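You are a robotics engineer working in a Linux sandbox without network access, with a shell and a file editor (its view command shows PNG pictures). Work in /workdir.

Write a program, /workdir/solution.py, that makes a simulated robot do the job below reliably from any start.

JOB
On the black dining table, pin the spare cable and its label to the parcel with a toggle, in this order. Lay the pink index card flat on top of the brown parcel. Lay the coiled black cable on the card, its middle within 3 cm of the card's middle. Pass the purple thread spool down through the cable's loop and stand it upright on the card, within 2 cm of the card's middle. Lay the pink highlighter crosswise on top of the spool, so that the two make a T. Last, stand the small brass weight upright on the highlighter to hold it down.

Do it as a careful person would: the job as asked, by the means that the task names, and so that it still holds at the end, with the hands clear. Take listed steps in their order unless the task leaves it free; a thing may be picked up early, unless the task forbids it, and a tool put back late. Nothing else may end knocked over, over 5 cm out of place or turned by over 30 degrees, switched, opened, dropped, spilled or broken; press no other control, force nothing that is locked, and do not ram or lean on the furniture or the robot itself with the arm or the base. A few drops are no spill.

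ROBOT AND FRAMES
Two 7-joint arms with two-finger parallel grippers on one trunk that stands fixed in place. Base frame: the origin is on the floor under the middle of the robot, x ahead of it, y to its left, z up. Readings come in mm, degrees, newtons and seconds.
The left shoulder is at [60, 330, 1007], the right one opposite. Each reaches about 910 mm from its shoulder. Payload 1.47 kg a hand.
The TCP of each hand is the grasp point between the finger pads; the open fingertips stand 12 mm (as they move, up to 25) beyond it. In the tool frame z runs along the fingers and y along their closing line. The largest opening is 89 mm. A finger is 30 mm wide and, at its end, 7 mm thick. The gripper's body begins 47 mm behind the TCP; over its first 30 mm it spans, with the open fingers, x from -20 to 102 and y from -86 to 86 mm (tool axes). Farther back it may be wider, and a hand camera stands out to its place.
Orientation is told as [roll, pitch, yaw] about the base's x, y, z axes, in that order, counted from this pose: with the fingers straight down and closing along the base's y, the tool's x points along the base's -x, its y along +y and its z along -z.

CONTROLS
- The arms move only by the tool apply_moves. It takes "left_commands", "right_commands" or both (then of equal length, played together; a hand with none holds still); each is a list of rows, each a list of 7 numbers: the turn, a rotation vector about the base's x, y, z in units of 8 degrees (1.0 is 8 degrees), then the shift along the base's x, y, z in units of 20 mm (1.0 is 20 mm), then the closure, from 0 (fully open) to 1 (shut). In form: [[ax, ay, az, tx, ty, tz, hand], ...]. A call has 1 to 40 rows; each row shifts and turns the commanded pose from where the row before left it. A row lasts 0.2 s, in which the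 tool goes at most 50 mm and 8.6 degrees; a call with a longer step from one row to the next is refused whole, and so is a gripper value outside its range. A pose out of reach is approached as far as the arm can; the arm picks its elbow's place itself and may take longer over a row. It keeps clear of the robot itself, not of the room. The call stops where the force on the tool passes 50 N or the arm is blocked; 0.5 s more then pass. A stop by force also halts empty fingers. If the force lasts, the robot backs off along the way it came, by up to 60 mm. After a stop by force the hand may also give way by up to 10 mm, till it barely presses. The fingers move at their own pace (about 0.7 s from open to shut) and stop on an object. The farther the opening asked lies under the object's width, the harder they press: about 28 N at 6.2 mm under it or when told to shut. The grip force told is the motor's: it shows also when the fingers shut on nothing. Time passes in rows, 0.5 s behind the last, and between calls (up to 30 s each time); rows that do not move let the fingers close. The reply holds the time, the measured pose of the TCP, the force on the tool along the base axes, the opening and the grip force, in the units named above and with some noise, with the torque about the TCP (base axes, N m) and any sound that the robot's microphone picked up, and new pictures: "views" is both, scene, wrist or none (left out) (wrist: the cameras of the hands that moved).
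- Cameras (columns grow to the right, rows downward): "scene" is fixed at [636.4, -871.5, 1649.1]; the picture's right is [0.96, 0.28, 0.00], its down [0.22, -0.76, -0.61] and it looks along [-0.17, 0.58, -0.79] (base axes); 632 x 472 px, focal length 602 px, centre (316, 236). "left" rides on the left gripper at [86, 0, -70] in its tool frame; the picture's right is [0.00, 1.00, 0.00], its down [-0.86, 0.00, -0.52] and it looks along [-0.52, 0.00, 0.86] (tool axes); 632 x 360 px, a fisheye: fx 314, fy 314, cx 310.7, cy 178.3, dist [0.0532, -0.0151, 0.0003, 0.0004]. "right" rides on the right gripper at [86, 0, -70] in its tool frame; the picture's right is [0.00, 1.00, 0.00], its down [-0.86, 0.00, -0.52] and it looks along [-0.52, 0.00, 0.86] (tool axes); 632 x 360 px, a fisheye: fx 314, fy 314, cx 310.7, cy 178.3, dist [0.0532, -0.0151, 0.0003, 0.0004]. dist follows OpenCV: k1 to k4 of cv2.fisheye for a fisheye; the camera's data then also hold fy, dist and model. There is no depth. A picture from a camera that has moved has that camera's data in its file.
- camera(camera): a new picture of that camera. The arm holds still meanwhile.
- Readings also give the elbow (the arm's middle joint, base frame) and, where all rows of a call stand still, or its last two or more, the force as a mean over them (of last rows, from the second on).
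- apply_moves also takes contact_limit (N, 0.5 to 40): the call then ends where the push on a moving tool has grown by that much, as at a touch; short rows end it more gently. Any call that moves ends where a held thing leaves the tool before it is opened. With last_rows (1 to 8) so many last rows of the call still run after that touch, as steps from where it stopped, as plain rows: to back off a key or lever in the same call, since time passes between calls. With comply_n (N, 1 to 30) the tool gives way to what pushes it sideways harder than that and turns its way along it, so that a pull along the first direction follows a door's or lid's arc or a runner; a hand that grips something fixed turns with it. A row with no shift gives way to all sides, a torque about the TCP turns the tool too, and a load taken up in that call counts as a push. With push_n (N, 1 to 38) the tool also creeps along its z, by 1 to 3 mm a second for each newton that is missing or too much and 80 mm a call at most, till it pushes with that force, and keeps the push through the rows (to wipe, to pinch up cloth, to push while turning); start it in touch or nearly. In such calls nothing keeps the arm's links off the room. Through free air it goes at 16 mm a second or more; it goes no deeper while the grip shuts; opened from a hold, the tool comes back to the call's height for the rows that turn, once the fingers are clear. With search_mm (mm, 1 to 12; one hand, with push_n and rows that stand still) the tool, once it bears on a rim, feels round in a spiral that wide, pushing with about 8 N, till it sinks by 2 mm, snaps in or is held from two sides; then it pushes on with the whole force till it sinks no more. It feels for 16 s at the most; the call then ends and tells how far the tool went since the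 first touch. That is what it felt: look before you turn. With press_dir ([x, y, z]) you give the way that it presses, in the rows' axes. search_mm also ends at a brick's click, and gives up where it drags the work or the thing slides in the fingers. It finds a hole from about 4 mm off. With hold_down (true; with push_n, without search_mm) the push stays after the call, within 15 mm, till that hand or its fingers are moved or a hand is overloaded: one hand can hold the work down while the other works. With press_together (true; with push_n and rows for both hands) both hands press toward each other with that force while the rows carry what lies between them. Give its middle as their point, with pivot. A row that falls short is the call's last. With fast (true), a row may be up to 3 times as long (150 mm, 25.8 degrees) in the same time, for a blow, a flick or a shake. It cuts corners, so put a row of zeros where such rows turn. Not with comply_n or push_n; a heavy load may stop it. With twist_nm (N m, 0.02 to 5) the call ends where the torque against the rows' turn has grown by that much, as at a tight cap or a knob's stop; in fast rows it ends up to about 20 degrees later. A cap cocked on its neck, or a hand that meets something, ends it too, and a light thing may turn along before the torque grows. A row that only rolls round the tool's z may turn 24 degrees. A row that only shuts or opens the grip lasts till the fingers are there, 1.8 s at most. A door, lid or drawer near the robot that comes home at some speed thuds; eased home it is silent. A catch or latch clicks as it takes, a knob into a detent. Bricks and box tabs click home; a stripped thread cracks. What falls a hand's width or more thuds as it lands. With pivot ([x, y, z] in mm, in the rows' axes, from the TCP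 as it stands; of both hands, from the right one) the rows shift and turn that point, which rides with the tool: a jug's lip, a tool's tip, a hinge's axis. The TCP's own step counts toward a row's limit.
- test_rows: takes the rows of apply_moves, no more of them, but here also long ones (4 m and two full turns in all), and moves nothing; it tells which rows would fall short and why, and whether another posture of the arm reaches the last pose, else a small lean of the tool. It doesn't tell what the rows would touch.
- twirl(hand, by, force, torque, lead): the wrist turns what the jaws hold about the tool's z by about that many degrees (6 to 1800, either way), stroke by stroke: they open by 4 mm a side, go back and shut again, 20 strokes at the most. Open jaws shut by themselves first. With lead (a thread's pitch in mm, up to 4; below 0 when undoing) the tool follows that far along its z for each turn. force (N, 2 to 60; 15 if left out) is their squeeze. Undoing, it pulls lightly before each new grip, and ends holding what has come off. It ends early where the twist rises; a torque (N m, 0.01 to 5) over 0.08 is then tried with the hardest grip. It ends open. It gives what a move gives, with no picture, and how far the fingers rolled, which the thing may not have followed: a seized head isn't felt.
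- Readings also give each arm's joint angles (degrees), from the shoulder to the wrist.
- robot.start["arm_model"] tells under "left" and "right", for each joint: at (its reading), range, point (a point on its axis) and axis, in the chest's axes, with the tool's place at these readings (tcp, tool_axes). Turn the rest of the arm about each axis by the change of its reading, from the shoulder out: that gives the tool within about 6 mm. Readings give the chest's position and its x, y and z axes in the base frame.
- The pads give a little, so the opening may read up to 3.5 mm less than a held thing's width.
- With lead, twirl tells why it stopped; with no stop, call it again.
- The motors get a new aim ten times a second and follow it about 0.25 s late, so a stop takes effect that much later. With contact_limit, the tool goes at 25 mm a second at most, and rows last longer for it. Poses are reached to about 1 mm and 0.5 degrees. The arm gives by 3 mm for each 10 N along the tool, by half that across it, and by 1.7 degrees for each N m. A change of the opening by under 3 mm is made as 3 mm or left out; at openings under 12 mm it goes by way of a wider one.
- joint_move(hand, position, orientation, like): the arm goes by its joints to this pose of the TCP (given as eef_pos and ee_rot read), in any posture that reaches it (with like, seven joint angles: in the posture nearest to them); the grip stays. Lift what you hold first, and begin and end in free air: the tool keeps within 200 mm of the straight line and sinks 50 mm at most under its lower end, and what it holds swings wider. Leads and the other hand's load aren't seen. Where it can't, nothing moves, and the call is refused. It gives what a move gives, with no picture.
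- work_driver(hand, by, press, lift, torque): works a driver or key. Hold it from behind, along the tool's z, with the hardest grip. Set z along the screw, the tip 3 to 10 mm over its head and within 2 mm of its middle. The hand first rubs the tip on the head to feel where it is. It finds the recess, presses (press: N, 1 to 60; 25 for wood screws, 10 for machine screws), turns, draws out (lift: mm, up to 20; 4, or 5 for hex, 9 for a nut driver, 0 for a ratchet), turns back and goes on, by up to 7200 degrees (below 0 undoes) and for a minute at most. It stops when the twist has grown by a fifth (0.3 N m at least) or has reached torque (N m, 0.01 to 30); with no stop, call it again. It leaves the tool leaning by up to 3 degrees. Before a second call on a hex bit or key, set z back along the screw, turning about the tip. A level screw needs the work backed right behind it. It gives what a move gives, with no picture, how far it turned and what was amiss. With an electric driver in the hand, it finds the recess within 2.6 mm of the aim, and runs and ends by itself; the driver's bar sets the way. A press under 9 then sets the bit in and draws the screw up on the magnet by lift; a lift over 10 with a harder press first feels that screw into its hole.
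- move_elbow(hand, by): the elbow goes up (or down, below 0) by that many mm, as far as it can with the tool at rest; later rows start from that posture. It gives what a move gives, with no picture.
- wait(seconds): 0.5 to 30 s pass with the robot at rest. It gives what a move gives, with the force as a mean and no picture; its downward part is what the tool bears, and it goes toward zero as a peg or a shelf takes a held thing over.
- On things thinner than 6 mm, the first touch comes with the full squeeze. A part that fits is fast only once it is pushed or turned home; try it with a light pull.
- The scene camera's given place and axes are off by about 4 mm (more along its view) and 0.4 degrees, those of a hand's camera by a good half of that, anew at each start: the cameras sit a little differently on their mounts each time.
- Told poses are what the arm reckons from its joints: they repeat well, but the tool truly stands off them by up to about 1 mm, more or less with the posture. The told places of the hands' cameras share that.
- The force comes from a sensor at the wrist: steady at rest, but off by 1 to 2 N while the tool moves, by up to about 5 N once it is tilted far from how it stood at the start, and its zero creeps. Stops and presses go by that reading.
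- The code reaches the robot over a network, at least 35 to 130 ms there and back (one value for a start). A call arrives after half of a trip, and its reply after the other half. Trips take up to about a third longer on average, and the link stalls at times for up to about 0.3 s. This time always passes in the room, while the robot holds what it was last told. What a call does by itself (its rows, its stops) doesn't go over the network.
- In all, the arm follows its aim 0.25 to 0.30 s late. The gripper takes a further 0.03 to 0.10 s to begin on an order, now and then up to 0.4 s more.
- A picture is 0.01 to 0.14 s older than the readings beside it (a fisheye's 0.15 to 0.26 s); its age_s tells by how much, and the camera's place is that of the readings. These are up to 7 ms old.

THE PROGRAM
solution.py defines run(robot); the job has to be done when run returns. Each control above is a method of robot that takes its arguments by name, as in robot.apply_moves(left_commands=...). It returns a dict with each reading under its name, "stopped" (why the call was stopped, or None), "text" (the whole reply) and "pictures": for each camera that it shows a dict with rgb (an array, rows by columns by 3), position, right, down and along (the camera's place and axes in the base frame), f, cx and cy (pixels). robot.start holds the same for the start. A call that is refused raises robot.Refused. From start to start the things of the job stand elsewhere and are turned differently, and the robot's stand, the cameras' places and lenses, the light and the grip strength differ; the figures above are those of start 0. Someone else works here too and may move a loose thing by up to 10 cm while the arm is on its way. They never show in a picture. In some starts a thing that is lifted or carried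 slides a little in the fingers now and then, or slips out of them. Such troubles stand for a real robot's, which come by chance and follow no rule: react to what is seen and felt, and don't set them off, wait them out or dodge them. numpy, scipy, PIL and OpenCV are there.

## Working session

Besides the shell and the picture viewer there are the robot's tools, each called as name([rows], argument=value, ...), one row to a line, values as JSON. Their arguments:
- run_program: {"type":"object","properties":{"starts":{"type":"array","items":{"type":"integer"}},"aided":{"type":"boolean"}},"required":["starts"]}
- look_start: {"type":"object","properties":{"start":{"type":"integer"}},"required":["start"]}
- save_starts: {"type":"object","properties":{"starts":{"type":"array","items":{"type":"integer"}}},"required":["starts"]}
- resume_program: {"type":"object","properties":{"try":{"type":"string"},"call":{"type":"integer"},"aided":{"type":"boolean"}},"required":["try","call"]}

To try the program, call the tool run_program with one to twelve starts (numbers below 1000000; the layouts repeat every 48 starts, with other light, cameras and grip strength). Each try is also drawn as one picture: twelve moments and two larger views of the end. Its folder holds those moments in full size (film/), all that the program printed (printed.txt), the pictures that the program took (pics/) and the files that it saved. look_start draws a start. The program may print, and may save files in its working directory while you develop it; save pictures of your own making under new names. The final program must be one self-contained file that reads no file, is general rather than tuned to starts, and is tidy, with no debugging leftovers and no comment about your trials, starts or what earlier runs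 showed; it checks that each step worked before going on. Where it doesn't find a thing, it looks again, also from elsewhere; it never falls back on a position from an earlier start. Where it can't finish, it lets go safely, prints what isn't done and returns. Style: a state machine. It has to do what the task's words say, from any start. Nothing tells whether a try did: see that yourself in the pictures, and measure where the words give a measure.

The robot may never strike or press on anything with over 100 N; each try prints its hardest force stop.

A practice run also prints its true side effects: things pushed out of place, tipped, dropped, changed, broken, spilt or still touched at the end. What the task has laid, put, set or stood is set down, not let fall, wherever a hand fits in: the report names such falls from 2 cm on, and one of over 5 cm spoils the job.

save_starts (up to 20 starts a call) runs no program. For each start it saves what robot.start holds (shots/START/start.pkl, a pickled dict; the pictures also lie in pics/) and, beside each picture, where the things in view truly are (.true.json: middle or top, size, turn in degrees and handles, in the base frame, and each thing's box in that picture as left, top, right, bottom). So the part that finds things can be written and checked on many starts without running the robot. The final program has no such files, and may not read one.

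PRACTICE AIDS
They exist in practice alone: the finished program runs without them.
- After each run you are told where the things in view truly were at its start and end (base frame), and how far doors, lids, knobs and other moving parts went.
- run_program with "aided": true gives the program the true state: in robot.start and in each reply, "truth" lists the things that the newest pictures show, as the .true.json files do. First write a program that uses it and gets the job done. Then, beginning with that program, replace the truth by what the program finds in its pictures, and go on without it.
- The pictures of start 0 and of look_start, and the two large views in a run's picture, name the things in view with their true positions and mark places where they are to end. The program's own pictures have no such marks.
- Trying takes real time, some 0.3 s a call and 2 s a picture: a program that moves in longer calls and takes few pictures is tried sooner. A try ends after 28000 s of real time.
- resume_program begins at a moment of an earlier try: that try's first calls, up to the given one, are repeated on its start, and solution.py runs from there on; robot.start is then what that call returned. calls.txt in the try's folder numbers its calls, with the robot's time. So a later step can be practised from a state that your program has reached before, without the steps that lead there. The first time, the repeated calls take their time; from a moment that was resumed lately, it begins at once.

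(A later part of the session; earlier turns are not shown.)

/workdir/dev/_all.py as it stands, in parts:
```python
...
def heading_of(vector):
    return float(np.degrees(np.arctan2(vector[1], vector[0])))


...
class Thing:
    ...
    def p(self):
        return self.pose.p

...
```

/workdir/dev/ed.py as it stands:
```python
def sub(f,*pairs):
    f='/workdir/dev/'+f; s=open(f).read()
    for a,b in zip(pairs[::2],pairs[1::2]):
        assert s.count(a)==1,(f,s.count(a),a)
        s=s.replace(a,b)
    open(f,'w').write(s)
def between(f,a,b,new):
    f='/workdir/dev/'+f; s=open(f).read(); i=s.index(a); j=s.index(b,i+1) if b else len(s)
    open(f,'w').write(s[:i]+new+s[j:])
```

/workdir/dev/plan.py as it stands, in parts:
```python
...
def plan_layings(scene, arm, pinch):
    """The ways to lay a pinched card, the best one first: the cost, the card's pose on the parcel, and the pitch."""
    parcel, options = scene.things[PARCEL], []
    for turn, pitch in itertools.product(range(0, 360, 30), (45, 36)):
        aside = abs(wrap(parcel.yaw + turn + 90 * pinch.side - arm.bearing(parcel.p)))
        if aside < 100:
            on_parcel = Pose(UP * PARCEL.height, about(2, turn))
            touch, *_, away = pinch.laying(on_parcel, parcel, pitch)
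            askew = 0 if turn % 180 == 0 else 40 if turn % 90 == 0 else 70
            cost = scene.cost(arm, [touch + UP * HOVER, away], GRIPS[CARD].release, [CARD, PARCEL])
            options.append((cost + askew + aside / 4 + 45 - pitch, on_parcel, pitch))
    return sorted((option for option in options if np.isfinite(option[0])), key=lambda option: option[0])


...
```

View /tmp/z.png

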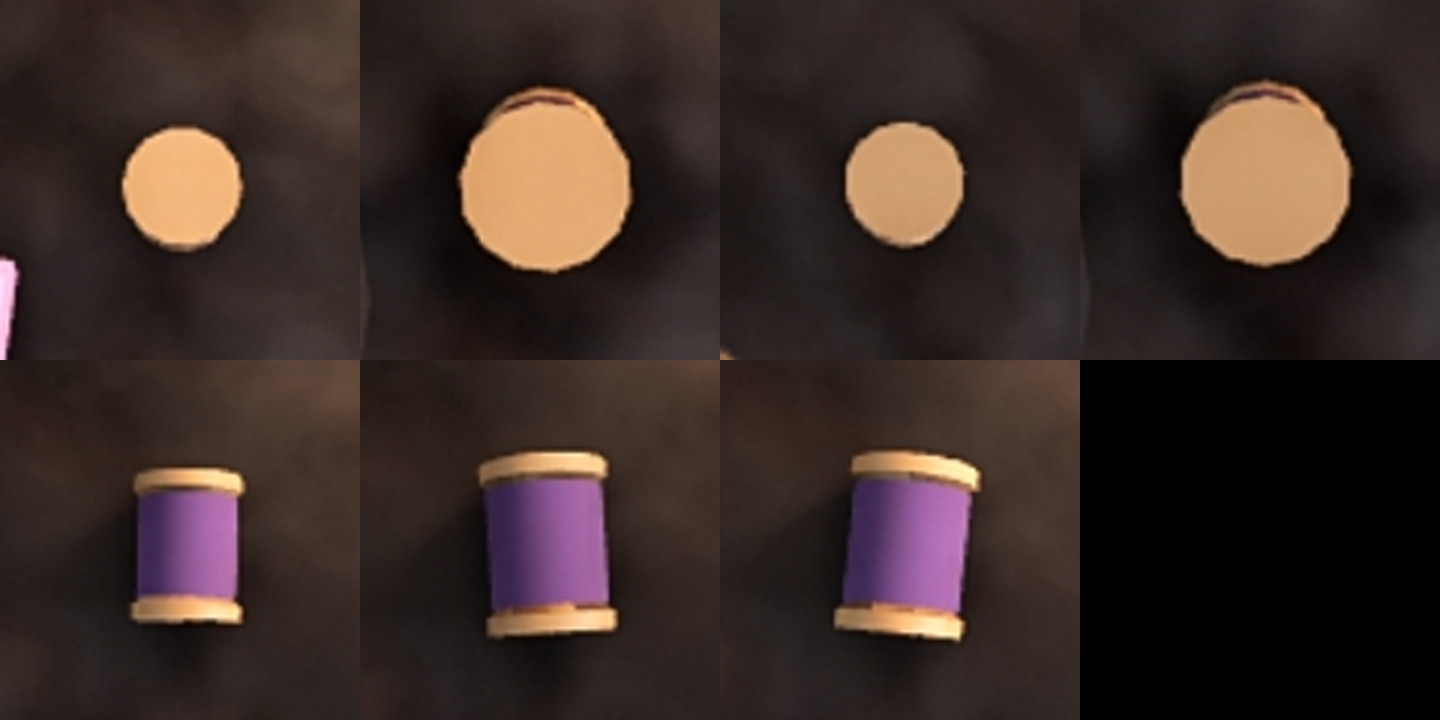

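```bash
cd /workdir; grep -hE "turn -?[0-9]+ pitch" runs/03[3-9]_*/log.txt runs/04*/log.txt | awk '{t=$6<0?-$6:$6; print t%180}' | sort -n | uniq -c; for d in runs/03[0-9]_* runs/04*; do [ -f $d/log.txt ] && grep -B3 -E "stop: .*left the tool" $d/log.txt | grep -vE "pic|swing" | sed "s#^#$(basename $d) #" | cut -c1-135 | grep -E " T |stop:" ; done
```

```text
     38 0
      2 30
      2 60
     30 90
      1 150
034_start33       T thread spool [592.0, -27.0, 754.0] yaw -125.0 tilt 90 [734.0, 775.0]
034_start33       stop: stopped in row 9 (right hand): the held thing left the tool; the commanded pose is now the measured one
036_start13       T coiled cable [623.0, 179.0, 747.0] yaw -89.0 tilt 0 [740.0, 754.0]
036_start13       stop: stopped in row 5 (right hand): the held thing left the tool; the commanded pose is now the measured one
036_start13       T coiled cable [628.0, 115.0, 747.0] yaw -117.0 tilt 1 [739.0, 756.0]
036_start13       stop: stopped in row 3 (right hand): the held thing left the tool; the commanded pose is now the measured one
036_start24       T brass weight [719.0, -153.0, 750.0] yaw 25.0 tilt 90 [736.0, 763.0]
036_start24       stop: stopped in row 5 (right hand): the held thing left the tool; the commanded pose is now the measured one
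036_start24       T brass weight [452.0, 21.0, 750.0] yaw 64.0 tilt 90 [736.0, 763.0]
036_start24       stop: stopped in row 4 (right hand): the held thing left the tool; the commanded pose is now the measured one
036_start28       T brass weight [711.0, 20.0, 750.0] yaw 102.0 tilt 90 [737.0, 762.0]
036_start28       stop: stopped in row 6 (left hand): the held thing left the tool; the commanded pose is now the measured one
036_start31       T brass weight [779.0, 71.0, 750.0] yaw -39.0 tilt 90 [739.0, 760.0]
036_start31       stop: stopped in row 4 (left hand): the held thing left the tool; the commanded pose is now the measured one
036_start43       stop: stopped in row 9 (right hand): the held thing left the tool; the commanded pose is now the measured one
037_start104       stop: stopped in row 4 (left hand): the held thing left the tool; the commanded pose is now the measured one
037_start104       T highlighter [538.0, 165.0, 749.0] yaw 109.0 tilt 18 [738.0, 759.0]
037_start104       stop: stopped in row 3 (right hand): the held thing left the tool; the commanded pose is now the measured one
037_start28       stop: stopped in row 3 (left hand): the held thing left the tool; the commanded pose is now the measured one
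037_start28       T thread spool [448.0, -63.0, 764.0] yaw -118.0 tilt 23 [738.0, 790.0]
037_start28       T thread spool [439.0, -61.0, 760.0] yaw -122.0 tilt 0 [740.0, 780.0]
037_start28       stop: stopped in row 1 (right hand): the held thing left the tool; the commanded pose is now the measured one
037_start31       T coiled cable [588.0, 219.0, 747.0] yaw -87.0 tilt 0 [740.0, 754.0]
037_start31       stop: stopped in row 4 (left hand): the held thing left the tool; the commanded pose is now the measured one
037_start31       T coiled cable [638.0, 204.0, 748.0] yaw -97.0 tilt 1 [740.0, 757.0]
037_start31       stop: stopped in row 1 (left hand): the held thing left the tool; the commanded pose is now the measured one
037_start31       stop: stopped in row 3 (left hand): the held thing left the tool; the commanded pose is now the measured one
038_start113       T thread spool [573.0, -67.0, 754.0] yaw 40.0 tilt 90 [736.0, 773.0]
038_start113       stop: stopped in row 4 (right hand): the held thing left the tool; the commanded pose is now the measured one
038_start113       stop: stopped in row 5 (right hand): the held thing left the tool; the commanded pose is now the measured one
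038_start116       stop: stopped in row 1 (left hand): the held thing left the tool; the commanded pose is now the measured one
038_start117       T coiled cable [665.0, 104.0, 747.0] yaw -90.0 tilt 0 [740.0, 755.0]
038_start117       stop: stopped in row 1 (left hand): the held thing left the tool; the commanded pose is now the measured one
038_start120       T index card [627.0, -382.0, 741.0] yaw 69.0 tilt 0 [740.0, 742.0]
038_start120       stop: stopped in row 2 (right hand): the held thing left the tool; the commanded pose is now the measured one
040_start31       T brass weight [750.0, 8.0, 750.0] yaw 147.0 tilt 90 [738.0, 761.0]
040_start31       T brass weight [748.0, 8.0, 750.0] yaw 155.0 tilt 90 [739.0, 760.0]
040_start31       stop: stopped in row 3 (right hand): the held thing left the tool; the commanded pose is now the measured one
040_start31       T brass weight [457.0, 13.0, 750.0] yaw 123.0 tilt 90 [739.0, 760.0]
040_start31       stop: stopped in row 1 (right hand): the held thing left the tool; the commanded pose is now the measured one
040_start31       stop: stopped in row 5 (left hand): the held thing left the tool; the commanded pose is now the measured one
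040_start31       stop: stopped in row 3 (left hand): the held thing left the tool; the commanded pose is now the measured one
041_start124       T brass weight [824.0, -11.0, 750.0] yaw -38.0 tilt 90 [738.0, 761.0]
041_start124       stop: stopped in row 12 (right hand): the held thing left the tool; the commanded pose is now the measured one
041_start126       stop: stopped in row 7 (left hand): the held thing left the tool; the commanded pose is now the measured one
041_start126       T thread spool [742.0, -135.0, 754.0] yaw -69.0 tilt 90 [734.0, 775.0]
041_start126       stop: stopped in row 5 (right hand): the held thing left the tool; the commanded pose is now the measured one
```

```bash
cd /workdir; cat dev/t_plan3.py; nproc
```

```text
# offline: whole sequence of plans on every layout
from t_plan2 import *
def sim(s):
    sc,arms=scene_for(s); job=Job(FakeRobot(s)); job.scene=sc; arms=job.arms; txt=''
    def carry(kind,direct=True):
        nonlocal txt
        job.errand=kind
        for i in range(2):
            f=plan_carry(sc,arms,sc.things[kind],job.pile_goals) if direct else None
            ok=bool(f); f=f or plan_carry(sc,arms,sc.things[kind],job.table_goals)
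            if not f: txt+=' %s:NONE'%kind.name[:5]; return False
            arm,hold,goal=f.arm,f.hold,f.goals[0]; pick=sc.things[kind].pose@hold
            txt+=' %s:%s%.0f%s/%.0f'%(kind.name[:3],arm.side[0],np.degrees(np.arccos(-pick.R[2,2])),'' if ok else 'RELAY',sc.room(pick,GRIPS[kind].opening,[kind]))
            sc.things[kind]=Thing(kind,goal)
            if kind is PEN: job.pen_arm,job.pen_hold=arm,hold
            if ok or not direct: return True
        txt+=' STUCK'; return False
    for i in range(12):
        e=job.next_errand()
        if e is not CARD:
            txt+=' EARLY'
            if not carry(e,False): return txt
            continue
        cp=CardPlanner(sc,arms,4.5); ok=cp.pinch_here()
        if ok: break
        try: end,bl,job.card_path=cp.slide()
        except Trouble as e: return txt+' '+str(e)
        if bl:
            txt+=' BLOCK'
            if not carry(bl[0],False): return txt
            continue
        sl=plan_slide(sc,arms,sc.things[CARD],end)
        txt+=' >%.0f/%.0f%s'%(apart(end.p,sc.things[CARD].p),wrap(heading_of(end.R[:,0])-sc.things[CARD].yaw),sl[0].side[0] if sl else 'NONE')
        sc.things[CARD]=Thing(CARD,end)
    if not ok: return txt+' NO PINCH'
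    arm,p=ok; lay=plan_layings(sc,arm,p)[0]; txt+=' |%s s%d o%d p%d|'%(arm.side[0],p.side,p.offset,lay[2]); job.card_path=[]
    sc.things[CARD]=Thing(CARD,sc.things[PARCEL].pose@lay[1]); job.done=[CARD]
    for k in ORDER[1:]:
        if not carry(k): break
        job.done.append(k)
    return txt
if __name__=='__main__':
    for s in [int(a) for a in sys.argv[1:]] or range(48):
        t0=time.time(); t=sim(s); print(s,'%.0fs'%(time.time()-t0),t,flush=True)
2
```

```bash
cd /workdir/dev; python3 - <<'E'
from ed import *
sub('t_plan3.py',"' |%s s%d o%d p%d|'%(arm.side[0],p.side,p.offset,lay[2])","' |%s s%d o%d p%d T%d c%.0f|'%(arm.side[0],p.side,p.offset,lay[2],round(heading_of(lay[1].R[:,0]))%180,lay[0])")
E
time python3 t_plan3.py > /tmp/p40.txt; python3 - <<'E'
from ed import *
sub('plan.py',"askew = 0 if turn % 180 == 0 else 40 if turn % 90 == 0 else 70","askew = 0 if turn % 180 == 0 else 160 if turn % 90 == 0 else 180")
E
python3 t_plan3.py > /tmp/p160.txt; paste -d'\n' <(cut -d'|' -f1,2 /tmp/p40.txt) <(cut -d'|' -f1,2 /tmp/p160.txt)
```

```text
0 3s  >41/-30r |r s3 o-43 p45 T0 c40
0 3s  >41/-30r |r s3 o-43 p45 T0 c40
1 3s  >196/0r |r s1 o-43 p45 T0 c37
1 3s  >196/0r |r s1 o-43 p45 T0 c37
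2 3s  >139/0r |r s0 o0 p45 T90 c56
2 3s  >139/0r |r s0 o0 p45 T0 c66
3 4s  >208/0r >83/-15r |r s0 o0 p45 T90 c71
3 5s  >146/0r >104/15r |r s3 o-43 p45 T0 c32
4 3s  >115/0r |r s1 o43 p45 T30 c105
4 3s  >115/0r |r s1 o43 p45 T30 c215
5 3s  >107/0r |r s0 o0 p45 T0 c39
5 3s  >107/0r |r s0 o0 p45 T0 c39
6 3s  >212/0r |r s2 o-9 p45 T0 c44
6 3s  >212/0r |r s2 o-9 p45 T0 c44
7 2s  >73/0r |r s2 o0 p45 T0 c37
7 2s  >73/0r |r s2 o0 p45 T0 c37
8 2s  >15/30r |r s3 o43 p45 T0 c36
8 2s  >15/30r |r s3 o43 p45 T0 c36
9 3s  EARLY wei:r42RELAY/14 >197/0r |r s0 o18 p45 T0 c40
9 3s  EARLY wei:r42RELAY/14 >197/0r |r s0 o18 p45 T0 c40
10 3s  >155/15r |l s1 o-43 p45 T0 c29
10 3s  >155/15r |l s1 o-43 p45 T0 c29
11 3s  EARLY wei:l42RELAY/13 >210/0r |r s2 o-18 p45 T0 c29
11 3s  EARLY wei:l42RELAY/13 >210/0r |r s2 o-18 p45 T0 c29
12 3s  >122/0r |r s2 o0 p45 T0 c35
12 3s  >122/0r |r s2 o0 p45 T0 c35
13 3s  EARLY wei:r42RELAY/18 >97/-15r |r s0 o0 p45 T90 c61
13 4s  EARLY wei:r42RELAY/18 >31/30r |r s3 o-43 p45 T0 c23
14 3s  >148/0r |r s2 o18 p45 T0 c27
14 3s  >148/0r |r s2 o18 p45 T0 c27
15 9s  EARLY wei:r31RELAY/22 >120/-15r >143/0r >125/0r >31/0r |r s3 o-43 p45 T0 c35
15 9s  EARLY wei:r31RELAY/22 >120/-15r >143/0r >125/0r >31/0r |r s3 o-43 p45 T0 c35
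16 3s  >200/30r |r s2 o0 p45 T0 c35
16 3s  >200/30r |r s2 o0 p45 T0 c35
17 3s  EARLY spo:l31RELAY/21 >206/-30r |r s0 o0 p45 T0 c35
17 4s  EARLY spo:l31RELAY/21 >206/-30r |r s0 o0 p45 T0 c35
18 3s  >70/-15r |r s2 o9 p45 T0 c39
18 3s  >70/-15r |r s2 o9 p45 T0 c39
19 3s  >143/0r |r s2 o-18 p45 T0 c33
19 3s  >146/-45r |r s0 o0 p45 T0 c34
20 3s  >90/30l |l s1 o-43 p45 T0 c45
20 3s  >90/30l |l s1 o-43 p45 T0 c45
21 3s  >158/0r |r s1 o43 p45 T0 c49
21 3s  >158/0r |r s1 o43 p45 T0 c49
22 3s  >148/30r |r s2 o0 p45 T0 c37
22 3s  >148/30r |r s2 o0 p45 T0 c37
23 5s  EARLY spo:l31RELAY/13 >54/0r >191/0r |r s2 o0 p45 T90 c77
23 6s  EARLY spo:l31RELAY/13 >32/15r >180/30r |r s1 o-43 p45 T0 c44
24 6s  >63/30r >219/0r >69/15r |r s0 o-9 p45 T90 c72
24 6s  >100/-30r >214/-15r >41/0r |r s1 o-43 p45 T0 c32
25 3s  >101/0r |r s2 o0 p45 T90 c71
25 3s  >93/30r |r s1 o-43 p45 T0 c30
26 3s  >74/0r |r s3 o-43 p36 T0 c74
26 3s  >74/0r |r s3 o-43 p36 T0 c74
27 3s  >148/15r |r s2 o0 p45 T0 c25
27 3s  >148/15r |r s2 o0 p45 T0 c25
28 3s  EARLY wei:l31RELAY/20 >166/0r |r s1 o43 p45 T90 c72
28 4s  EARLY wei:l31RELAY/20 >142/-60r |r s2 o18 p45 T0 c35
29 3s  >65/-15r |r s1 o43 p45 T0 c52
29 3s  >65/-15r |r s1 o43 p45 T0 c52
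30 3s  >126/0r |r s0 o-9 p45 T0 c26
30 3s  >126/0r |r s0 o-9 p45 T0 c26
31 4s  EARLY wei:l31RELAY/4 >123/0r |r s1 o43 p36 T0 c78
31 4s  EARLY wei:l31RELAY/4 >123/0r |r s1 o43 p36 T0 c78
32 3s  >120/15r |r s2 o0 p45 T0 c47
32 3s  >120/15r |r s2 o0 p45 T0 c47
33 4s  EARLY wei:r31RELAY/21 >19/45r |r s3 o43 p45 T0 c23
33 4s  EARLY wei:r31RELAY/21 >19/45r |r s3 o43 p45 T0 c23
34 4s  EARLY wei:r31RELAY/7 >120/0r |r s2 o18 p45 T0 c33
34 4s  EARLY wei:r31RELAY/7 >120/0r |r s2 o18 p45 T0 c33
35 5s  >215/0l >31/-15r |r s1 o-43 p45 T0 c44
35 5s  >215/0l >31/-15r |r s1 o-43 p45 T0 c44
36 4s  >214/0r >82/0r |r s0 o18 p45 T0 c34
36 4s  >214/0r >82/0r |r s0 o18 p45 T0 c34
37 3s  >192/0r |r s1 o-43 p45 T0 c41
37 3s  >192/0r |r s1 o-43 p45 T0 c41
38 3s  >50/0r |r s1 o-43 p45 T0 c28
38 3s  >50/0r |r s1 o-43 p45 T0 c28
39 3s  >28/-15r |r s2 o18 p45 T90 c62
39 3s  >28/-15r |r s2 o18 p45 T0 c57
40 3s  >140/-30r |r s0 o0 p45 T0 c42
40 3s  >140/-30r |r s0 o0 p45 T0 c42
41 3s  EARLY wei:r42RELAY/23 >26/0r |r s1 o-43 p45 T0 c21
41 3s  EARLY wei:r42RELAY/23 >26/0r |r s1 o-43 p45 T0 c21
42 3s  >51/0r |r s0 o9 p45 T0 c38
42 3s  >51/0r |r s0 o9 p45 T0 c38
43 3s  >64/15r |r s3 o43 p45 T90 c67
43 3s  >161/-30r |r s0 o18 p45 T0 c28
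44 3s  >136/0r |r s0 o0 p45 T0 c35
44 3s  >136/0r |r s0 o0 p45 T0 c35
45 2s  >78/0r |r s3 o-43 p45 T0 c34
45 3s  >78/0r |r s3 o-43 p45 T0 c34
46 3s  >115/0r |r s1 o-43 p45 T0 c24
46 3s  >115/0r |r s1 o-43 p45 T0 c24
47 4s  EARLY wei:r52RELAY/21 >51/-30r |l s3 o-43 p45 T0 c39
47 4s  EARLY wei:r52RELAY/21 >51/-30r |l s3 o-43 p45 T0 c39
real	2m39.022s
user	2m31.340s
sys	0m7.601s
```

```bash
cd /workdir; for d in runs/036_* runs/037* runs/038* runs/041*; do s=${d##*start}; echo "$(basename $d) L$((s%48)) $(grep -h 'Pinch(' $d/log.txt | tail -1 | sed 's/  */ /g') $(grep -hE 'turn -?[0-9]+ pitch' $d/log.txt | tail -1| awk '{print $5,$6,$8}') swing:$(awk '/^LAY_CARD/{f=1} /^CHECK/{f=0} f&&/swing to/{n++} END{print n+0}' $d/log.txt) test:$(awk '/^LAY_CARD/{f=1} /^CHECK/{f=0} f&&/test:/{n++} END{print n+0}' $d/log.txt) | $(grep "^$((s%48)) " /tmp/p40.txt | cut -d'|' -f2)"; done; grep -A12 "^LAY_CARD" runs/041_start124/log.txt | cut -c1-300; grep -B8 "^LAY_CARD" runs/041_start124/log.txt | cut -c1-300
```

```text
036_start10 L10  left Pinch(side=3, offset=-43.5, roll=90, skew=0) turn -30 36 swing:0 test:5 | l s1 o-43 p45 T0 c29
036_start13 L13  right Pinch(side=2, offset=-9.0, roll=90, skew=0) turn -90 45 swing:0 test:0 | r s0 o0 p45 T90 c61
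036_start15 L15  right Pinch(side=1, offset=-43.5, roll=-90, skew=0) turn 180 45 swing:0 test:0 | r s3 o-43 p45 T0 c35
036_start23 L23  right Pinch(side=0, offset=-9.0, roll=-90, skew=0) turn 90 45 swing:3 test:7 | r s2 o0 p45 T90 c77
036_start24 L24  right Pinch(side=0, offset=-18.0, roll=-90, skew=8) turn 90 45 swing:0 test:0 | r s0 o-9 p45 T90 c72
036_start28 L28  right Pinch(side=1, offset=43.5, roll=-90, skew=0) turn -90 36 swing:0 test:2 | r s1 o43 p45 T90 c72
036_start3 L3  right Pinch(side=2, offset=-18.0, roll=90, skew=0) turn -90 45 swing:0 test:0 | r s0 o0 p45 T90 c71
036_start31 L31  right Pinch(side=1, offset=43.5, roll=-90, skew=0) turn 90 36 swing:0 test:5 | r s1 o43 p36 T0 c78
036_start4 L4  right Pinch(side=1, offset=43.5, roll=-90, skew=0) turn -90 36 swing:0 test:4 | r s1 o43 p45 T30 c105
036_start43 L43  right Pinch(side=2, offset=0.0, roll=90, skew=-8) turn 180 45 swing:0 test:0 | r s3 o43 p45 T90 c67
036_start47 L47  left Pinch(side=3, offset=-43.5, roll=90, skew=-8) turn 180 45 swing:0 test:0 | l s3 o-43 p45 T0 c39
036_start5 L5  right Pinch(side=0, offset=-9.0, roll=90, skew=0) turn 0 45 swing:0 test:0 | r s0 o0 p45 T0 c39
037_start100 L4  right Pinch(side=1, offset=43.5, roll=-90, skew=0) turn -90 36 swing:0 test:4 | r s1 o43 p45 T30 c105
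037_start101 L5  right Pinch(side=0, offset=0.0, roll=90, skew=0) turn 0 45 swing:0 test:0 | r s0 o0 p45 T0 c39
037_start102 L6  right Pinch(side=0, offset=9.0, roll=-90, skew=0) turn 90 45 swing:0 test:2 | r s2 o-9 p45 T0 c44
037_start103 L7  right Pinch(side=0, offset=-18.0, roll=90, skew=0) turn 0 45 swing:0 test:0 | r s2 o0 p45 T0 c37
037_start104 L8  right Pinch(side=1, offset=43.5, roll=-90, skew=8) turn -150 36 swing:0 test:3 | r s3 o43 p45 T0 c36
037_start105 L9  right Pinch(side=2, offset=18.0, roll=90, skew=0) turn 180 45 swing:0 test:0 | r s0 o18 p45 T0 c40
037_start106 L10  left Pinch(side=3, offset=-43.5, roll=90, skew=0) turn 0 36 swing:0 test:1 | l s1 o-43 p45 T0 c29
037_start107 L11  right Pinch(side=0, offset=0.0, roll=90, skew=0) turn 0 45 swing:0 test:0 | r s2 o-18 p45 T0 c29
037_start108 L12  right Pinch(side=0, offset=-18.0, roll=90, skew=-8) turn 0 45 swing:0 test:0 | r s2 o0 p45 T0 c35
037_start109 L13  right Pinch(side=2, offset=0.0, roll=90, skew=0) turn -90 45 swing:0 test:0 | r s0 o0 p45 T90 c61
037_start28 L28  right Pinch(side=1, offset=43.5, roll=-90, skew=0) turn -90 36 swing:0 test:2 | r s1 o43 p45 T90 c72
037_start31 L31  right Pinch(side=1, offset=43.5, roll=-90, skew=0) turn 60 36 swing:0 test:5 | r s1 o43 p36 T0 c78
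038_start100 L4  right Pinch(side=1, offset=43.5, roll=-90, skew=0) turn -90 36 swing:0 test:4 | r s1 o43 p45 T30 c105
038_start110 L14  right Pinch(side=0, offset=18.0, roll=-90, skew=8) turn 0 36 swing:0 test:1 | r s2 o18 p45 T0 c27
038_start111 L15  right Pinch(side=1, offset=-43.5, roll=-90, skew=0) turn 180 45 swing:0 test:0 | r s3 o-43 p45 T0 c35
038_start112 L16  right Pinch(side=0, offset=0.0, roll=90, skew=16) turn 0 45 swing:0 test:0 | r s2 o0 p45 T0 c35
038_start113 L17  right Pinch(side=1, offset=-43.5, roll=90, skew=0) turn 0 45 swing:0 test:0 | r s0 o0 p45 T0 c35
038_start114 L18  right Pinch(side=2, offset=0.0, roll=90, skew=0) turn 180 45 swing:0 test:0 | r s2 o9 p45 T0 c39
038_start115 L19  right Pinch(side=0, offset=-18.0, roll=90, skew=-8) turn 0 45 swing:0 test:0 | r s2 o-18 p45 T0 c33
038_start116 L20  right Pinch(side=1, offset=43.5, roll=-90, skew=0) turn 0 36 swing:0 test:1 | l s1 o-43 p45 T0 c45
038_start117 L21  right Pinch(side=1, offset=43.5, roll=-90, skew=0) turn 0 45 swing:0 test:0 | r s1 o43 p45 T0 c49
038_start118 L22  right Pinch(side=0, offset=0.0, roll=-90, skew=8) turn 30 36 swing:0 test:3 | r s2 o0 p45 T0 c37
038_start119 L23  right Pinch(side=0, offset=-9.0, roll=-90, skew=0) turn 90 45 swing:3 test:7 | r s2 o0 p45 T90 c77
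038_start120 L24  right Pinch(side=0, offset=-9.0, roll=-90, skew=0) turn 90 45 swing:0 test:0 | r s0 o-9 p45 T90 c72
041_start114 L18  right Pinch(side=2, offset=0.0, roll=90, skew=0) turn 180 45 swing:0 test:0 | r s2 o9 p45 T0 c39
041_start121 L25  right Pinch(side=0, offset=-18.0, roll=90, skew=0) turn 90 45 swing:0 test:0 | r s2 o0 p45 T90 c71
041_start122 L26  right Pinch(side=3, offset=-43.5, roll=90, skew=0) turn 90 45 swing:0 test:1 | r s3 o-43 p36 T0 c74
041_start123 L27  right Pinch(side=0, offset=18.0, roll=-90, skew=16) turn 0 36 swing:0 test:1 | r s2 o0 p45 T0 c25
041_start124 L28  right Pinch(side=1, offset=43.5, roll=-90, skew=0) turn -90 36 swing:0 test:1 | r s1 o43 p45 T90 c72
041_start125 L29  right Pinch(side=1, offset=43.5, roll=-90, skew=0) turn 0 45 swing:0 test:0 | r s1 o43 p45 T0 c52
041_start126 L30  right Pinch(side=0, offset=0.0, roll=-90, skew=8) turn 0 45 swing:0 test:0 | r s0 o-9 p45 T0 c26
041_start127 L31  right Pinch(side=1, offset=43.5, roll=-90, skew=0) turn 60 36 swing:0 test:5 | r s1 o43 p36 T0 c78
041_start128 L32  right Pinch(side=0, offset=9.0, roll=-90, skew=0) turn 90 45 swing:0 test:2 | r s2 o0 p45 T0 c47
041_start129 L33  right Pinch(side=1, offset=43.5, roll=-90, skew=16) turn 0 45 swing:0 test:0 | r s3 o43 p45 T0 c23
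041_start130 L34  right Pinch(side=0, offset=18.0, roll=-90, skew=0) turn 0 36 swing:0 test:1 | r s2 o18 p45 T0 c33
041_start131 L35  right Pinch(side=3, offset=-43.5, roll=90, skew=0) turn 90 45 swing:0 test:2 | r s1 o-43 p45 T0 c44
LAY_CARD index card  t=148 call 89
      test: right hand would fall short: row 7, 8, 9, 10, 11, 12 (row 7: the arm is stretched; short by 30.0 mm and 4.0 degrees; another posture of the arm reaches the last pose)
      T index card [826.0, -70.0, 843.0] yaw -84.0 tilt 36 [820.0, 867.0]
      pic 96 right
    seen parcel r110 m0.66 [817. -72. 740.] 7 err [-2.2  1.1] 0.0
    over None gap 2.3 turn -90 pitch 36
      T index card [820.0, -69.0, 790.0] yaw -84.0 tilt 25 [773.0, 807.0]
      T index card [819.0, -71.0, 776.0] yaw -84.0 tilt 0 [775.0, 777.0]
CHECK index card  t=177 call 102
      swing to [19.0, 35.4, -0.2, 78.6, 0.1, 41.2, 0.0]
      pic 108 right
    seen index card r25 m0.79 [820. -70. 775.] -84 err [0.9 0.8] -0.5
    done 1 card-parcel 2
    seen index card r73 m0.90 [ 427. -326.  740.] -32 err [ 1.9 -0.3] -0.0
    rim 0 5.0 3.64
PINCH_CARD index card  t=132 call 78
    right Pinch(side=1, offset=43.5, roll=-90, skew=0)
      swing to [-52.9, 0.6, -9.3, 153.7, 62.5, 102.8, 112.6]
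      pic 85 right
    seen index card r73 m0.82 [ 422. -326.  740.] -31 err [-2.9 -0.3] 0.5
    gap 2.3 None
LAY_CARD index card  t=148 call 89
```

```bash
cd /workdir/dev; python3 - <<'E'
from ed import *
sub('plan.py',"askew = 0 if turn % 180 == 0 else 160 if turn % 90 == 0 else 180","askew = 0 if turn % 180 == 0 else 120 if turn % 90 == 0 else 150")
E
cat build.py; python3 t_plan3.py 2 3 13 19 23 24 25 28 39 43; cd ..; python3 dev/build.py tail
```

```text
#!/usr/bin/env python3
import os,sys,re
D='/workdir/dev/'
PARTS=['head','core','things','sight','arm','plan','job']
def source(logs=False):
    s="\n\n".join(open(D+p+".py").read() for p in PARTS).replace('"""\n\n\nimport','"""\n\nimport')
    return s if logs else re.sub(r'(?m)^\s*log(_\w+)?\(.*\n','',s)
def load():
    if '_all' in sys.modules: return sys.modules['_all']
    src=source(); open(D+'_all.py','w').write(src)
    sys.path.insert(0,D); import _all; return _all
if __name__=='__main__':
    s=source(len(sys.argv)>1)
    for extra in sys.argv[1:]: s+='\n\n'+open(D+extra+'.py').read()
    open('/workdir/solution.py','w').write(s); print(len(s.splitlines()),'lines')
2 3s  >139/0r |r s0 o0 p45 T0 c66| cab:l31/112 spo:l31/71 hig:l20/80 wei:l31/42
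3 6s  >146/0r >104/15r |r s3 o-43 p45 T0 c32| cab:l31/53 spo:r52/71 hig:r52/213 wei:r52/inf
13 5s  EARLY wei:r42RELAY/18 >31/30r |r s3 o-43 p45 T0 c23| cab:l31/169 spo:r31/36 hig:r31/106 wei:r31/196
19 4s  >146/-45r |r s0 o0 p45 T0 c34| cab:r31/71 spo:r31/110 hig:r31/204 wei:r31/inf
23 8s  EARLY spo:l31RELAY/13 >32/15r >180/30r |r s1 o-43 p45 T0 c44| cab:l31/74 spo:l31/36 hig:l31/147 wei:l31/inf
24 7s  >100/-30r >214/-15r >41/0r |r s1 o-43 p45 T0 c32| cab:l31/224 spo:r31/117 hig:r31/143 wei:r31/118
25 4s  >93/30r |r s1 o-43 p45 T0 c30| cab:l31/106 spo:r31/77 hig:l31/136 wei:l31/69
28 4s  EARLY wei:l31RELAY/20 >142/-60r |r s2 o18 p45 T0 c35| cab:l52/124 spo:r31/33 hig:r31/46 wei:r31/inf
39 3s  >28/-15r |r s2 o18 p45 T0 c57| cab:l31/91 spo:r31/59 hig:l31/217 wei:r31RELAY/41 wei:l31/123
43 4s  >161/-30r |r s0 o18 p45 T0 c28| cab:l31/84 spo:l31/107 hig:r31/inf wei:r31/107
1835 lines
```

run_program(starts=[146,147,157,163,167,168,169,172,135,139,132,133], aided=true)

```text
start 146: the program ran to its end; ended at 323 s after 244 calls; force stops 0; side effects: none; picture: runs/042_start146/film.png
truly, at the start (base frame, mm): index card middle [461.0, -218.0, 741.0], turned 116.0 degrees; small parcel middle [577.0, 54.0, 757.0], turned 128.0 degrees; coiled cable middle [428.0, 232.0, 747.0], turned -90.0 degrees; thread spool middle [422.0, 105.0, 760.0], turned -163.0 degrees; highlighter middle [391.0, -24.0, 748.0], turned -10.0 degrees; brass weight middle [796.0, 32.0, 753.0], turned 125.0 degrees
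truly, at the end (base frame, mm): index card middle [572.0, 56.0, 776.0], turned 128.0 degrees; small parcel middle [577.0, 54.0, 757.0], turned 128.0 degrees; coiled cable middle [567.0, 42.0, 784.0], turned -103.0 degrees; thread spool middle [574.0, 60.0, 797.0], turned -161.0 degrees; highlighter middle [577.0, 60.0, 825.0], turned -28.0 degrees; brass weight middle [576.0, 60.0, 846.0], turned 112.0 degrees
truly, parts that move: reading lamp head turns from -50 (shut) to 0 (open) degrees: 0 at the start, 0 to 0 on the way, 0 at the end; reading lamp switch slides from 0 (shut) to 4 (open) mm: -0 at the start, -0 to -0 on the way, -0 at the end
All five things are in place.

start 147: the program ran to its end; ended at 403 s after 269 calls; force stops 0; side effects: none; picture: runs/042_start147/film.png
truly, at the start (base frame, mm): index card middle [658.0, -193.0, 741.0], turned 97.0 degrees; small parcel middle [790.0, 125.0, 757.0], turned 119.0 degrees; coiled cable middle [636.0, 82.0, 747.0], turned -90.0 degrees; thread spool middle [787.0, -216.0, 760.0], turned -99.0 degrees; highlighter middle [506.0, 54.0, 748.0], turned -122.0 degrees; brass weight middle [700.0, -363.0, 753.0], turned -126.0 degrees
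truly, at the end (base frame, mm): index card middle [789.0, 116.0, 776.0], turned 126.0 degrees; small parcel middle [790.0, 125.0, 757.0], turned 119.0 degrees; coiled cable middle [787.0, 98.0, 784.0], turned -92.0 degrees; thread spool middle [788.0, 118.0, 797.0], turned -82.0 degrees; highlighter middle [788.0, 118.0, 825.0], turned -149.0 degrees; brass weight middle [788.0, 119.0, 846.0], turned -95.0 degrees
truly, parts that move: reading lamp head turns from -50 (shut) to 0 (open) degrees: 0 at the start, 0 to 0 on the way, 0 at the end; reading lamp switch slides from 0 (shut) to 4 (open) mm: -0 at the start, -0 to -0 on the way, -0 at the end
All five things are in place.

start 157: the program ran to its end; ended at 371 s after 278 calls; force stops 0; side effects: none; picture: runs/042_start157/film.png
truly, at the start (base frame, mm): index card middle [597.0, -455.0, 741.0], turned 90.0 degrees; small parcel middle [739.0, -106.0, 757.0], turned 112.0 degrees; coiled cable middle [573.0, 230.0, 747.0], turned -90.0 degrees; thread spool middle [411.0, 69.0, 760.0], turned 0.0 degrees; highlighter middle [530.0, -171.0, 748.0], turned 91.0 degrees; brass weight middle [863.0, -61.0, 753.0], turned 161.0 degrees; marker pen middle [851.0, 40.0, 749.0], turned -90.0 degrees
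truly, at the end (base frame, mm): index card middle [739.0, -113.0, 776.0], turned 117.0 degrees; small parcel middle [739.0, -106.0, 757.0], turned 112.0 degrees; coiled cable middle [729.0, -125.0, 784.0], turned -106.0 degrees; thread spool middle [733.0, -106.0, 797.0], turned -25.0 degrees; highlighter middle [736.0, -105.0, 825.0], turned 18.0 degrees; brass weight middle [735.0, -105.0, 846.0], turned 168.0 degrees
truly, parts that move: reading lamp head turns from -50 (shut) to 0 (open) degrees: 0 at the start, 0 to 0 on the way, 0 at the end; reading lamp switch slides from 0 (shut) to 4 (open) mm: -0 at the start, -0 to -0 on the way, -0 at the end
cable: it has left the fingers
All five things are in place.

start 163: the program ran to its end; ended at 328 s after 244 calls; force stops 0; side effects: none; picture: runs/042_start163/film.png
truly, at the start (base frame, mm): index card middle [585.0, -297.0, 741.0], turned 133.0 degrees; small parcel middle [808.0, -53.0, 757.0], turned 15.0 degrees; coiled cable middle [641.0, 175.0, 747.0], turned -90.0 degrees; thread spool middle [558.0, 53.0, 760.0], turned -31.0 degrees; highlighter middle [495.0, -128.0, 748.0], turned 157.0 degrees; brass weight middle [705.0, -388.0, 753.0], turned 22.0 degrees
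truly, at the end (base frame, mm): index card middle [813.0, -55.0, 776.0], turned 14.0 degrees; small parcel middle [808.0, -53.0, 757.0], turned 15.0 degrees; coiled cable middle [806.0, -71.0, 784.0], turned -117.0 degrees; thread spool middle [818.0, -56.0, 797.0], turned -41.0 degrees; highlighter middle [820.0, -55.0, 825.0], turned -160.0 degrees; brass weight middle [820.0, -55.0, 846.0], turned 42.0 degrees
truly, parts that move: reading lamp switch slides from 0 (shut) to 4 (open) mm: -0 at the start, -0 to -0 on the way, -0 at the end; reading lamp head turns from -50 (shut) to 0 (open) degrees: 0 at the start, 0 to 0 on the way, 0 at the end
All five things are in place.

start 167: the program ran to its end; ended at 422 s after 314 calls; force stops 0; side effects: none; picture: runs/042_start167/film.png
truly, at the start (base frame, mm): index card middle [661.0, -176.0, 741.0], turned -113.0 degrees; small parcel middle [791.0, 144.0, 757.0], turned 105.0 degrees; coiled cable middle [639.0, 172.0, 747.0], turned -90.0 degrees; thread spool middle [796.0, 36.0, 760.0], turned -51.0 degrees; highlighter middle [519.0, -61.0, 748.0], turned 102.0 degrees; brass weight middle [585.0, -241.0, 753.0], turned 88.0 degrees
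truly, at the end (base frame, mm): index card middle [787.0, 138.0, 776.0], turned -71.0 degrees; small parcel middle [791.0, 144.0, 757.0], turned 105.0 degrees; coiled cable middle [787.0, 123.0, 784.0], turned -90.0 degrees; thread spool middle [787.0, 140.0, 797.0], turned -14.0 degrees; highlighter middle [790.0, 139.0, 825.0], turned 165.0 degrees; brass weight middle [789.0, 139.0, 846.0], turned 119.0 degrees
truly, parts that move: reading lamp switch slides from 0 (shut) to 4 (open) mm: -0 at the start, -0 to -0 on the way, -0 at the end
cable: the left arm was stopped: stopped in row 1 (left hand): the held thing left the tool; the commanded pose is now the measured one
All five things are in place.

start 168: the program ran to its end; ended at 401 s after 282 calls; force stops 0; side effects: none; picture: runs/042_start168/film.png
truly, at the start (base frame, mm): index card middle [804.0, -172.0, 741.0], turned 10.0 degrees; small parcel middle [768.0, 17.0, 757.0], turned 96.0 degrees; coiled cable middle [426.0, 281.0, 747.0], turned -90.0 degrees; thread spool middle [433.0, 33.0, 760.0], turned -14.0 degrees; highlighter middle [548.0, -148.0, 748.0], turned -1.0 degrees; brass weight middle [720.0, -225.0, 753.0], turned 81.0 degrees
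truly, at the end (base frame, mm): index card middle [766.0, 26.0, 776.0], turned -72.0 degrees; small parcel middle [768.0, 17.0, 757.0], turned 96.0 degrees; coiled cable middle [765.0, 14.0, 784.0], turned -97.0 degrees; thread spool middle [767.0, 35.0, 797.0], turned -32.0 degrees; highlighter middle [768.0, 35.0, 825.0], turned 27.0 degrees; brass weight middle [769.0, 36.0, 846.0], turned 93.0 degrees
truly, parts that move: reading lamp switch slides from 0 (shut) to 4 (open) mm: -0 at the start, -0 to -0 on the way, -0 at the end; reading lamp head turns from -50 (shut) to 0 (open) degrees: 0 at the start, 0 to 0 on the way, 0 at the end
All five things are in place.

start 169: the program ran to its end; ended at 414 s after 310 calls; force stops 0; side effects: none; picture: runs/042_start169/film.png
truly, at the start (base frame, mm): index card middle [576.0, -346.0, 741.0], turned -99.0 degrees; small parcel middle [755.0, -58.0, 757.0], turned 98.0 degrees; coiled cable middle [512.0, 254.0, 747.0], turned -90.0 degrees; thread spool middle [485.0, -66.0, 760.0], turned 90.0 degrees; highlighter middle [532.0, 93.0, 748.0], turned 127.0 degrees; brass weight middle [601.0, -72.0, 753.0], turned 158.0 degrees
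truly, at the end (base frame, mm): index card middle [754.0, -64.0, 776.0], turned -76.0 degrees; small parcel middle [755.0, -58.0, 757.0], turned 98.0 degrees; coiled cable middle [746.0, -77.0, 784.0], turned -120.0 degrees; thread spool middle [754.0, -61.0, 797.0], turned 81.0 degrees; highlighter middle [756.0, -61.0, 825.0], turned 151.0 degrees; brass weight middle [755.0, -61.0, 846.0], turned 157.0 degrees
truly, parts that move: reading lamp switch slides from 0 (shut) to 4 (open) mm: -0 at the start, -0 to -0 on the way, -0 at the end; reading lamp head turns from -50 (shut) to 0 (open) degrees: 0 at the start, 0 to 0 on the way, 0 at the end
weight: the left arm was stopped: stopped in row 3 (left hand): the held thing left the tool; the commanded pose is now the measured one
All five things are in place.

start 172: the program ran to its end; ended at 435 s after 312 calls; force stops 0; side effects: none; picture: runs/042_start172/film.png
truly, at the start (base frame, mm): index card middle [590.0, -316.0, 741.0], turned -32.0 degrees; small parcel middle [819.0, -73.0, 757.0], turned -173.0 degrees; coiled cable middle [726.0, 279.0, 747.0], turned -90.0 degrees; thread spool middle [443.0, -58.0, 760.0], turned -104.0 degrees; highlighter middle [537.0, 96.0, 748.0], turned 72.0 degrees; brass weight middle [778.0, 16.0, 753.0], turned 83.0 degrees
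truly, at the end (base frame, mm): index card middle [825.0, -72.0, 776.0], turned -174.0 degrees; small parcel middle [819.0, -73.0, 757.0], turned -173.0 degrees; coiled cable middle [817.0, -84.0, 784.0], turned -132.0 degrees; thread spool middle [832.0, -70.0, 797.0], turned -115.0 degrees; highlighter middle [832.0, -68.0, 825.0], turned 18.0 degrees; brass weight middle [832.0, -68.0, 846.0], turned 102.0 degrees
truly, parts that move: reading lamp switch slides from 0 (shut) to 4 (open) mm: -0 at the start, -0 to -0 on the way, -0 at the end; reading lamp head turns from -50 (shut) to 0 (open) degrees: 0 at the start, 0 to 0 on the way, 0 at the end
All five things are in place.

start 135: the program ran to its end; ended at 428 s after 298 calls; force stops 0; side effects: none; picture: runs/042_start135/film.png
truly, at the start (base frame, mm): index card middle [453.0, -373.0, 741.0], turned -123.0 degrees; small parcel middle [700.0, -63.0, 757.0], turned -59.0 degrees; coiled cable middle [777.0, 185.0, 747.0], turned -90.0 degrees; thread spool middle [618.0, -216.0, 760.0], turned -128.0 degrees; highlighter middle [551.0, 234.0, 748.0], turned -56.0 degrees; brass weight middle [739.0, -237.0, 753.0], turned -114.0 degrees; marker pen middle [851.0, 40.0, 749.0], turned -90.0 degrees
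truly, at the end (base frame, mm): index card middle [703.0, -57.0, 776.0], turned -151.0 degrees; small parcel middle [700.0, -63.0, 757.0], turned -59.0 degrees; coiled cable middle [695.0, -68.0, 784.0], turned -120.0 degrees; thread spool middle [705.0, -55.0, 797.0], turned -120.0 degrees; highlighter middle [711.0, -55.0, 825.0], turned -31.0 degrees; brass weight middle [708.0, -53.0, 846.0], turned -85.0 degrees
truly, parts that move: reading lamp switch slides from 0 (shut) to 4 (open) mm: -0 at the start, -0 to -0 on the way, -0 at the end
All five things are in place.

start 139: the program ran to its end; ended at 362 s after 271 calls; force stops 0; side effects: none; picture: runs/042_start139/film.png
truly, at the start (base frame, mm): index card middle [469.0, -224.0, 741.0], turned 135.0 degrees; small parcel middle [736.0, 1.0, 757.0], turned 18.0 degrees; coiled cable middle [685.0, 205.0, 747.0], turned -90.0 degrees; thread spool middle [565.0, 105.0, 760.0], turned 39.0 degrees; highlighter middle [423.0, 278.0, 748.0], turned 89.0 degrees; brass weight middle [644.0, -200.0, 753.0], turned 46.0 degrees
truly, at the end (base frame, mm): index card middle [743.0, 0.0, 776.0], turned 18.0 degrees; small parcel middle [736.0, 1.0, 757.0], turned 18.0 degrees; coiled cable middle [736.0, -12.0, 784.0], turned -116.0 degrees; thread spool middle [748.0, 3.0, 797.0], turned 47.0 degrees; highlighter middle [748.0, 3.0, 825.0], turned 26.0 degrees; brass weight middle [747.0, 2.0, 846.0], turned 57.0 degrees
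truly, parts that move: reading lamp switch slides from 0 (shut) to 4 (open) mm: -0 at the start, -0 to -0 on the way, -0 at the end
highlighter: the right arm was stopped: stopped in row 5 (right hand): the held thing left the tool; the commanded pose is now the measured one
All five things are in place.

start 132: the program ran to its end; ended at 371 s after 261 calls; force stops 0; side effects: none; picture: runs/042_start132/film.png
truly, at the start (base frame, mm): index card middle [604.0, -67.0, 741.0], turned 51.0 degrees; small parcel middle [727.0, 67.0, 757.0], turned -175.0 degrees; coiled cable middle [594.0, 234.0, 747.0], turned -90.0 degrees; thread spool middle [755.0, -165.0, 760.0], turned 109.0 degrees; highlighter middle [452.0, -31.0, 748.0], turned 122.0 degrees; brass weight middle [822.0, -89.0, 753.0], turned 100.0 degrees; marker pen middle [851.0, 40.0, 749.0], turned -90.0 degrees
truly, at the end (base frame, mm): index card middle [729.0, 69.0, 776.0], turned 6.0 degrees; small parcel middle [727.0, 67.0, 757.0], turned -175.0 degrees; coiled cable middle [722.0, 59.0, 784.0], turned -110.0 degrees; thread spool middle [731.0, 76.0, 797.0], turned 126.0 degrees; highlighter middle [733.0, 76.0, 825.0], turned 31.0 degrees; brass weight middle [732.0, 76.0, 846.0], turned 116.0 degrees
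truly, parts that move: reading lamp head turns from -50 (shut) to 0 (open) degrees: 0 at the start, 0 to 0 on the way, 0 at the end; reading lamp switch slides from 0 (shut) to 4 (open) mm: -0 at the start, -0 to -0 on the way, -0 at the end
All five things are in place.

start 133: the program ran to its end; ended at 520 s after 405 calls; force stops 0; side effects: none; picture: runs/042_start133/film.png
truly, at the start (base frame, mm): index card middle [537.0, -245.0, 741.0], turned -52.0 degrees; small parcel middle [782.0, -55.0, 757.0], turned 87.0 degrees; coiled cable middle [627.0, -67.0, 747.0], turned -90.0 degrees; thread spool middle [490.0, -89.0, 760.0], turned 14.0 degrees; highlighter middle [548.0, 180.0, 748.0], turned -65.0 degrees; brass weight middle [562.0, 11.0, 753.0], turned 10.0 degrees
truly, at the end (base frame, mm): index card middle [786.0, -62.0, 776.0], turned -87.0 degrees; small parcel middle [782.0, -55.0, 757.0], turned 87.0 degrees; coiled cable middle [783.0, -78.0, 784.0], turned -85.0 degrees; thread spool middle [783.0, -58.0, 797.0], turned 5.0 degrees; highlighter middle [782.0, -60.0, 825.0], turned -29.0 degrees; brass weight middle [782.0, -60.0, 846.0], turned 18.0 degrees
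truly, parts that move: reading lamp head turns from -50 (shut) to 0 (open) degrees: 0 at the start, 0 to 0 on the way, 0 at the end; reading lamp switch slides from 0 (shut) to 4 (open) mm: -0 at the start, -0 to -0 on the way, -0 at the end
weight: the left arm was stopped: stopped in row 1 (left hand): the held thing left the tool; the commanded pose is now the measured one
weight: the left arm was stopped: stopped in row 4 (left hand): the held thing left the tool; the commanded pose is now the measured one
All five things are in place.
```

```bash
cd /workdir; grep -l "stop: .*50" runs/0[234]*/log.txt; for f in $(grep -l "stop: .*50" runs/0[34]*/log.txt); do echo == $f; grep -B3 -A3 "stop: .*50" $f | cut -c1-330; done
```

```text
runs/023_start0/log.txt
runs/026_start21/log.txt
runs/032_start21/log.txt
runs/034_start22/log.txt
runs/038_start117/log.txt
runs/041_start125/log.txt
== runs/032_start21/log.txt
      stop: stopped in row 2 (right hand): the force on the tool passed its limit at 50 N (the readings are from after the stop); the commanded pose is now the measured one
0 A 0.0 None stopped in row 2 (right hand): the force on the tool passed its limit at 50 N (the readings are from after the stop); the commanded pose is now the measured one
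Counter({'A': 1}) {'A': array([0.1, 7.6, 9.8]), 'B': array([ 5.6,  7.6, 10.3]), 'C': array([6.1, 7.6, 8.9])}
== runs/034_start22/log.txt
      pic 41 right
    seen index card r10 m0.51 [ 497. -242.  740.] -4 err [-1.3  0.3] 0.0
    slide from [ 501. -242.  740.] -4 to [ 478. -392.  740.] 26 over -0.2 lean 8 h -13 right
      stop: stopped in row 6 (right hand): the force on the tool passed its limit at 50 N (the readings are from after the stop); the commanded pose is now the measured one
      stop: stopped in row 1 (right hand): the force on the tool passed its limit at 50 N (the readings are from after the stop); the commanded pose is now the measured one
!! index card: the slide was stopped: stopped in row 6 (right hand): the force on the tool passed its limit at 50 N (the readings are from after the stop); the commanded pose is now the measured one
RECOVER index card  t=84 call 45
CHECK index card  t=88 call 47
== runs/038_start117/log.txt
      pic 59 right
    seen index card r73 m0.49 [ 427. -318.  740.] -17 err [ 2.4 -1.6] -0.2
    slide from [ 426. -319.  740.] -18 to [ 417. -319.  740.] -18 over -0.3 lean 8 h 2 right
      stop: stopped in row 6 (right hand): the force on the tool passed its limit at 50 N (the readings are from after the stop); the commanded pose is now the measured one
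!! index card: the slide was stopped: stopped in row 6 (right hand): the force on the tool passed its limit at 50 N (the readings are from after the stop); the commanded pose is now the measured one
RECOVER index card  t=111 call 63
CHECK index card  t=114 call 65
== runs/041_start125/log.txt
      pic 39 right
    seen index card r73 m0.45 [ 494. -331.  740.] -14 err [4.6 2.8] -1.3
    slide from [ 494. -332.  740.] -14 to [ 430. -335.  740.] -29 over -0.1 lean 8 h 7 right
      stop: stopped in row 6 (right hand): the force on the tool passed its limit at 50 N (the readings are from after the stop); the commanded pose is now the measured one
!! index card: the slide was stopped: stopped in row 6 (right hand): the force on the tool passed its limit at 50 N (the readings are from after the stop); the commanded pose is now the measured one
RECOVER index card  t=67 call 43
CHECK index card  t=70 call 45
```

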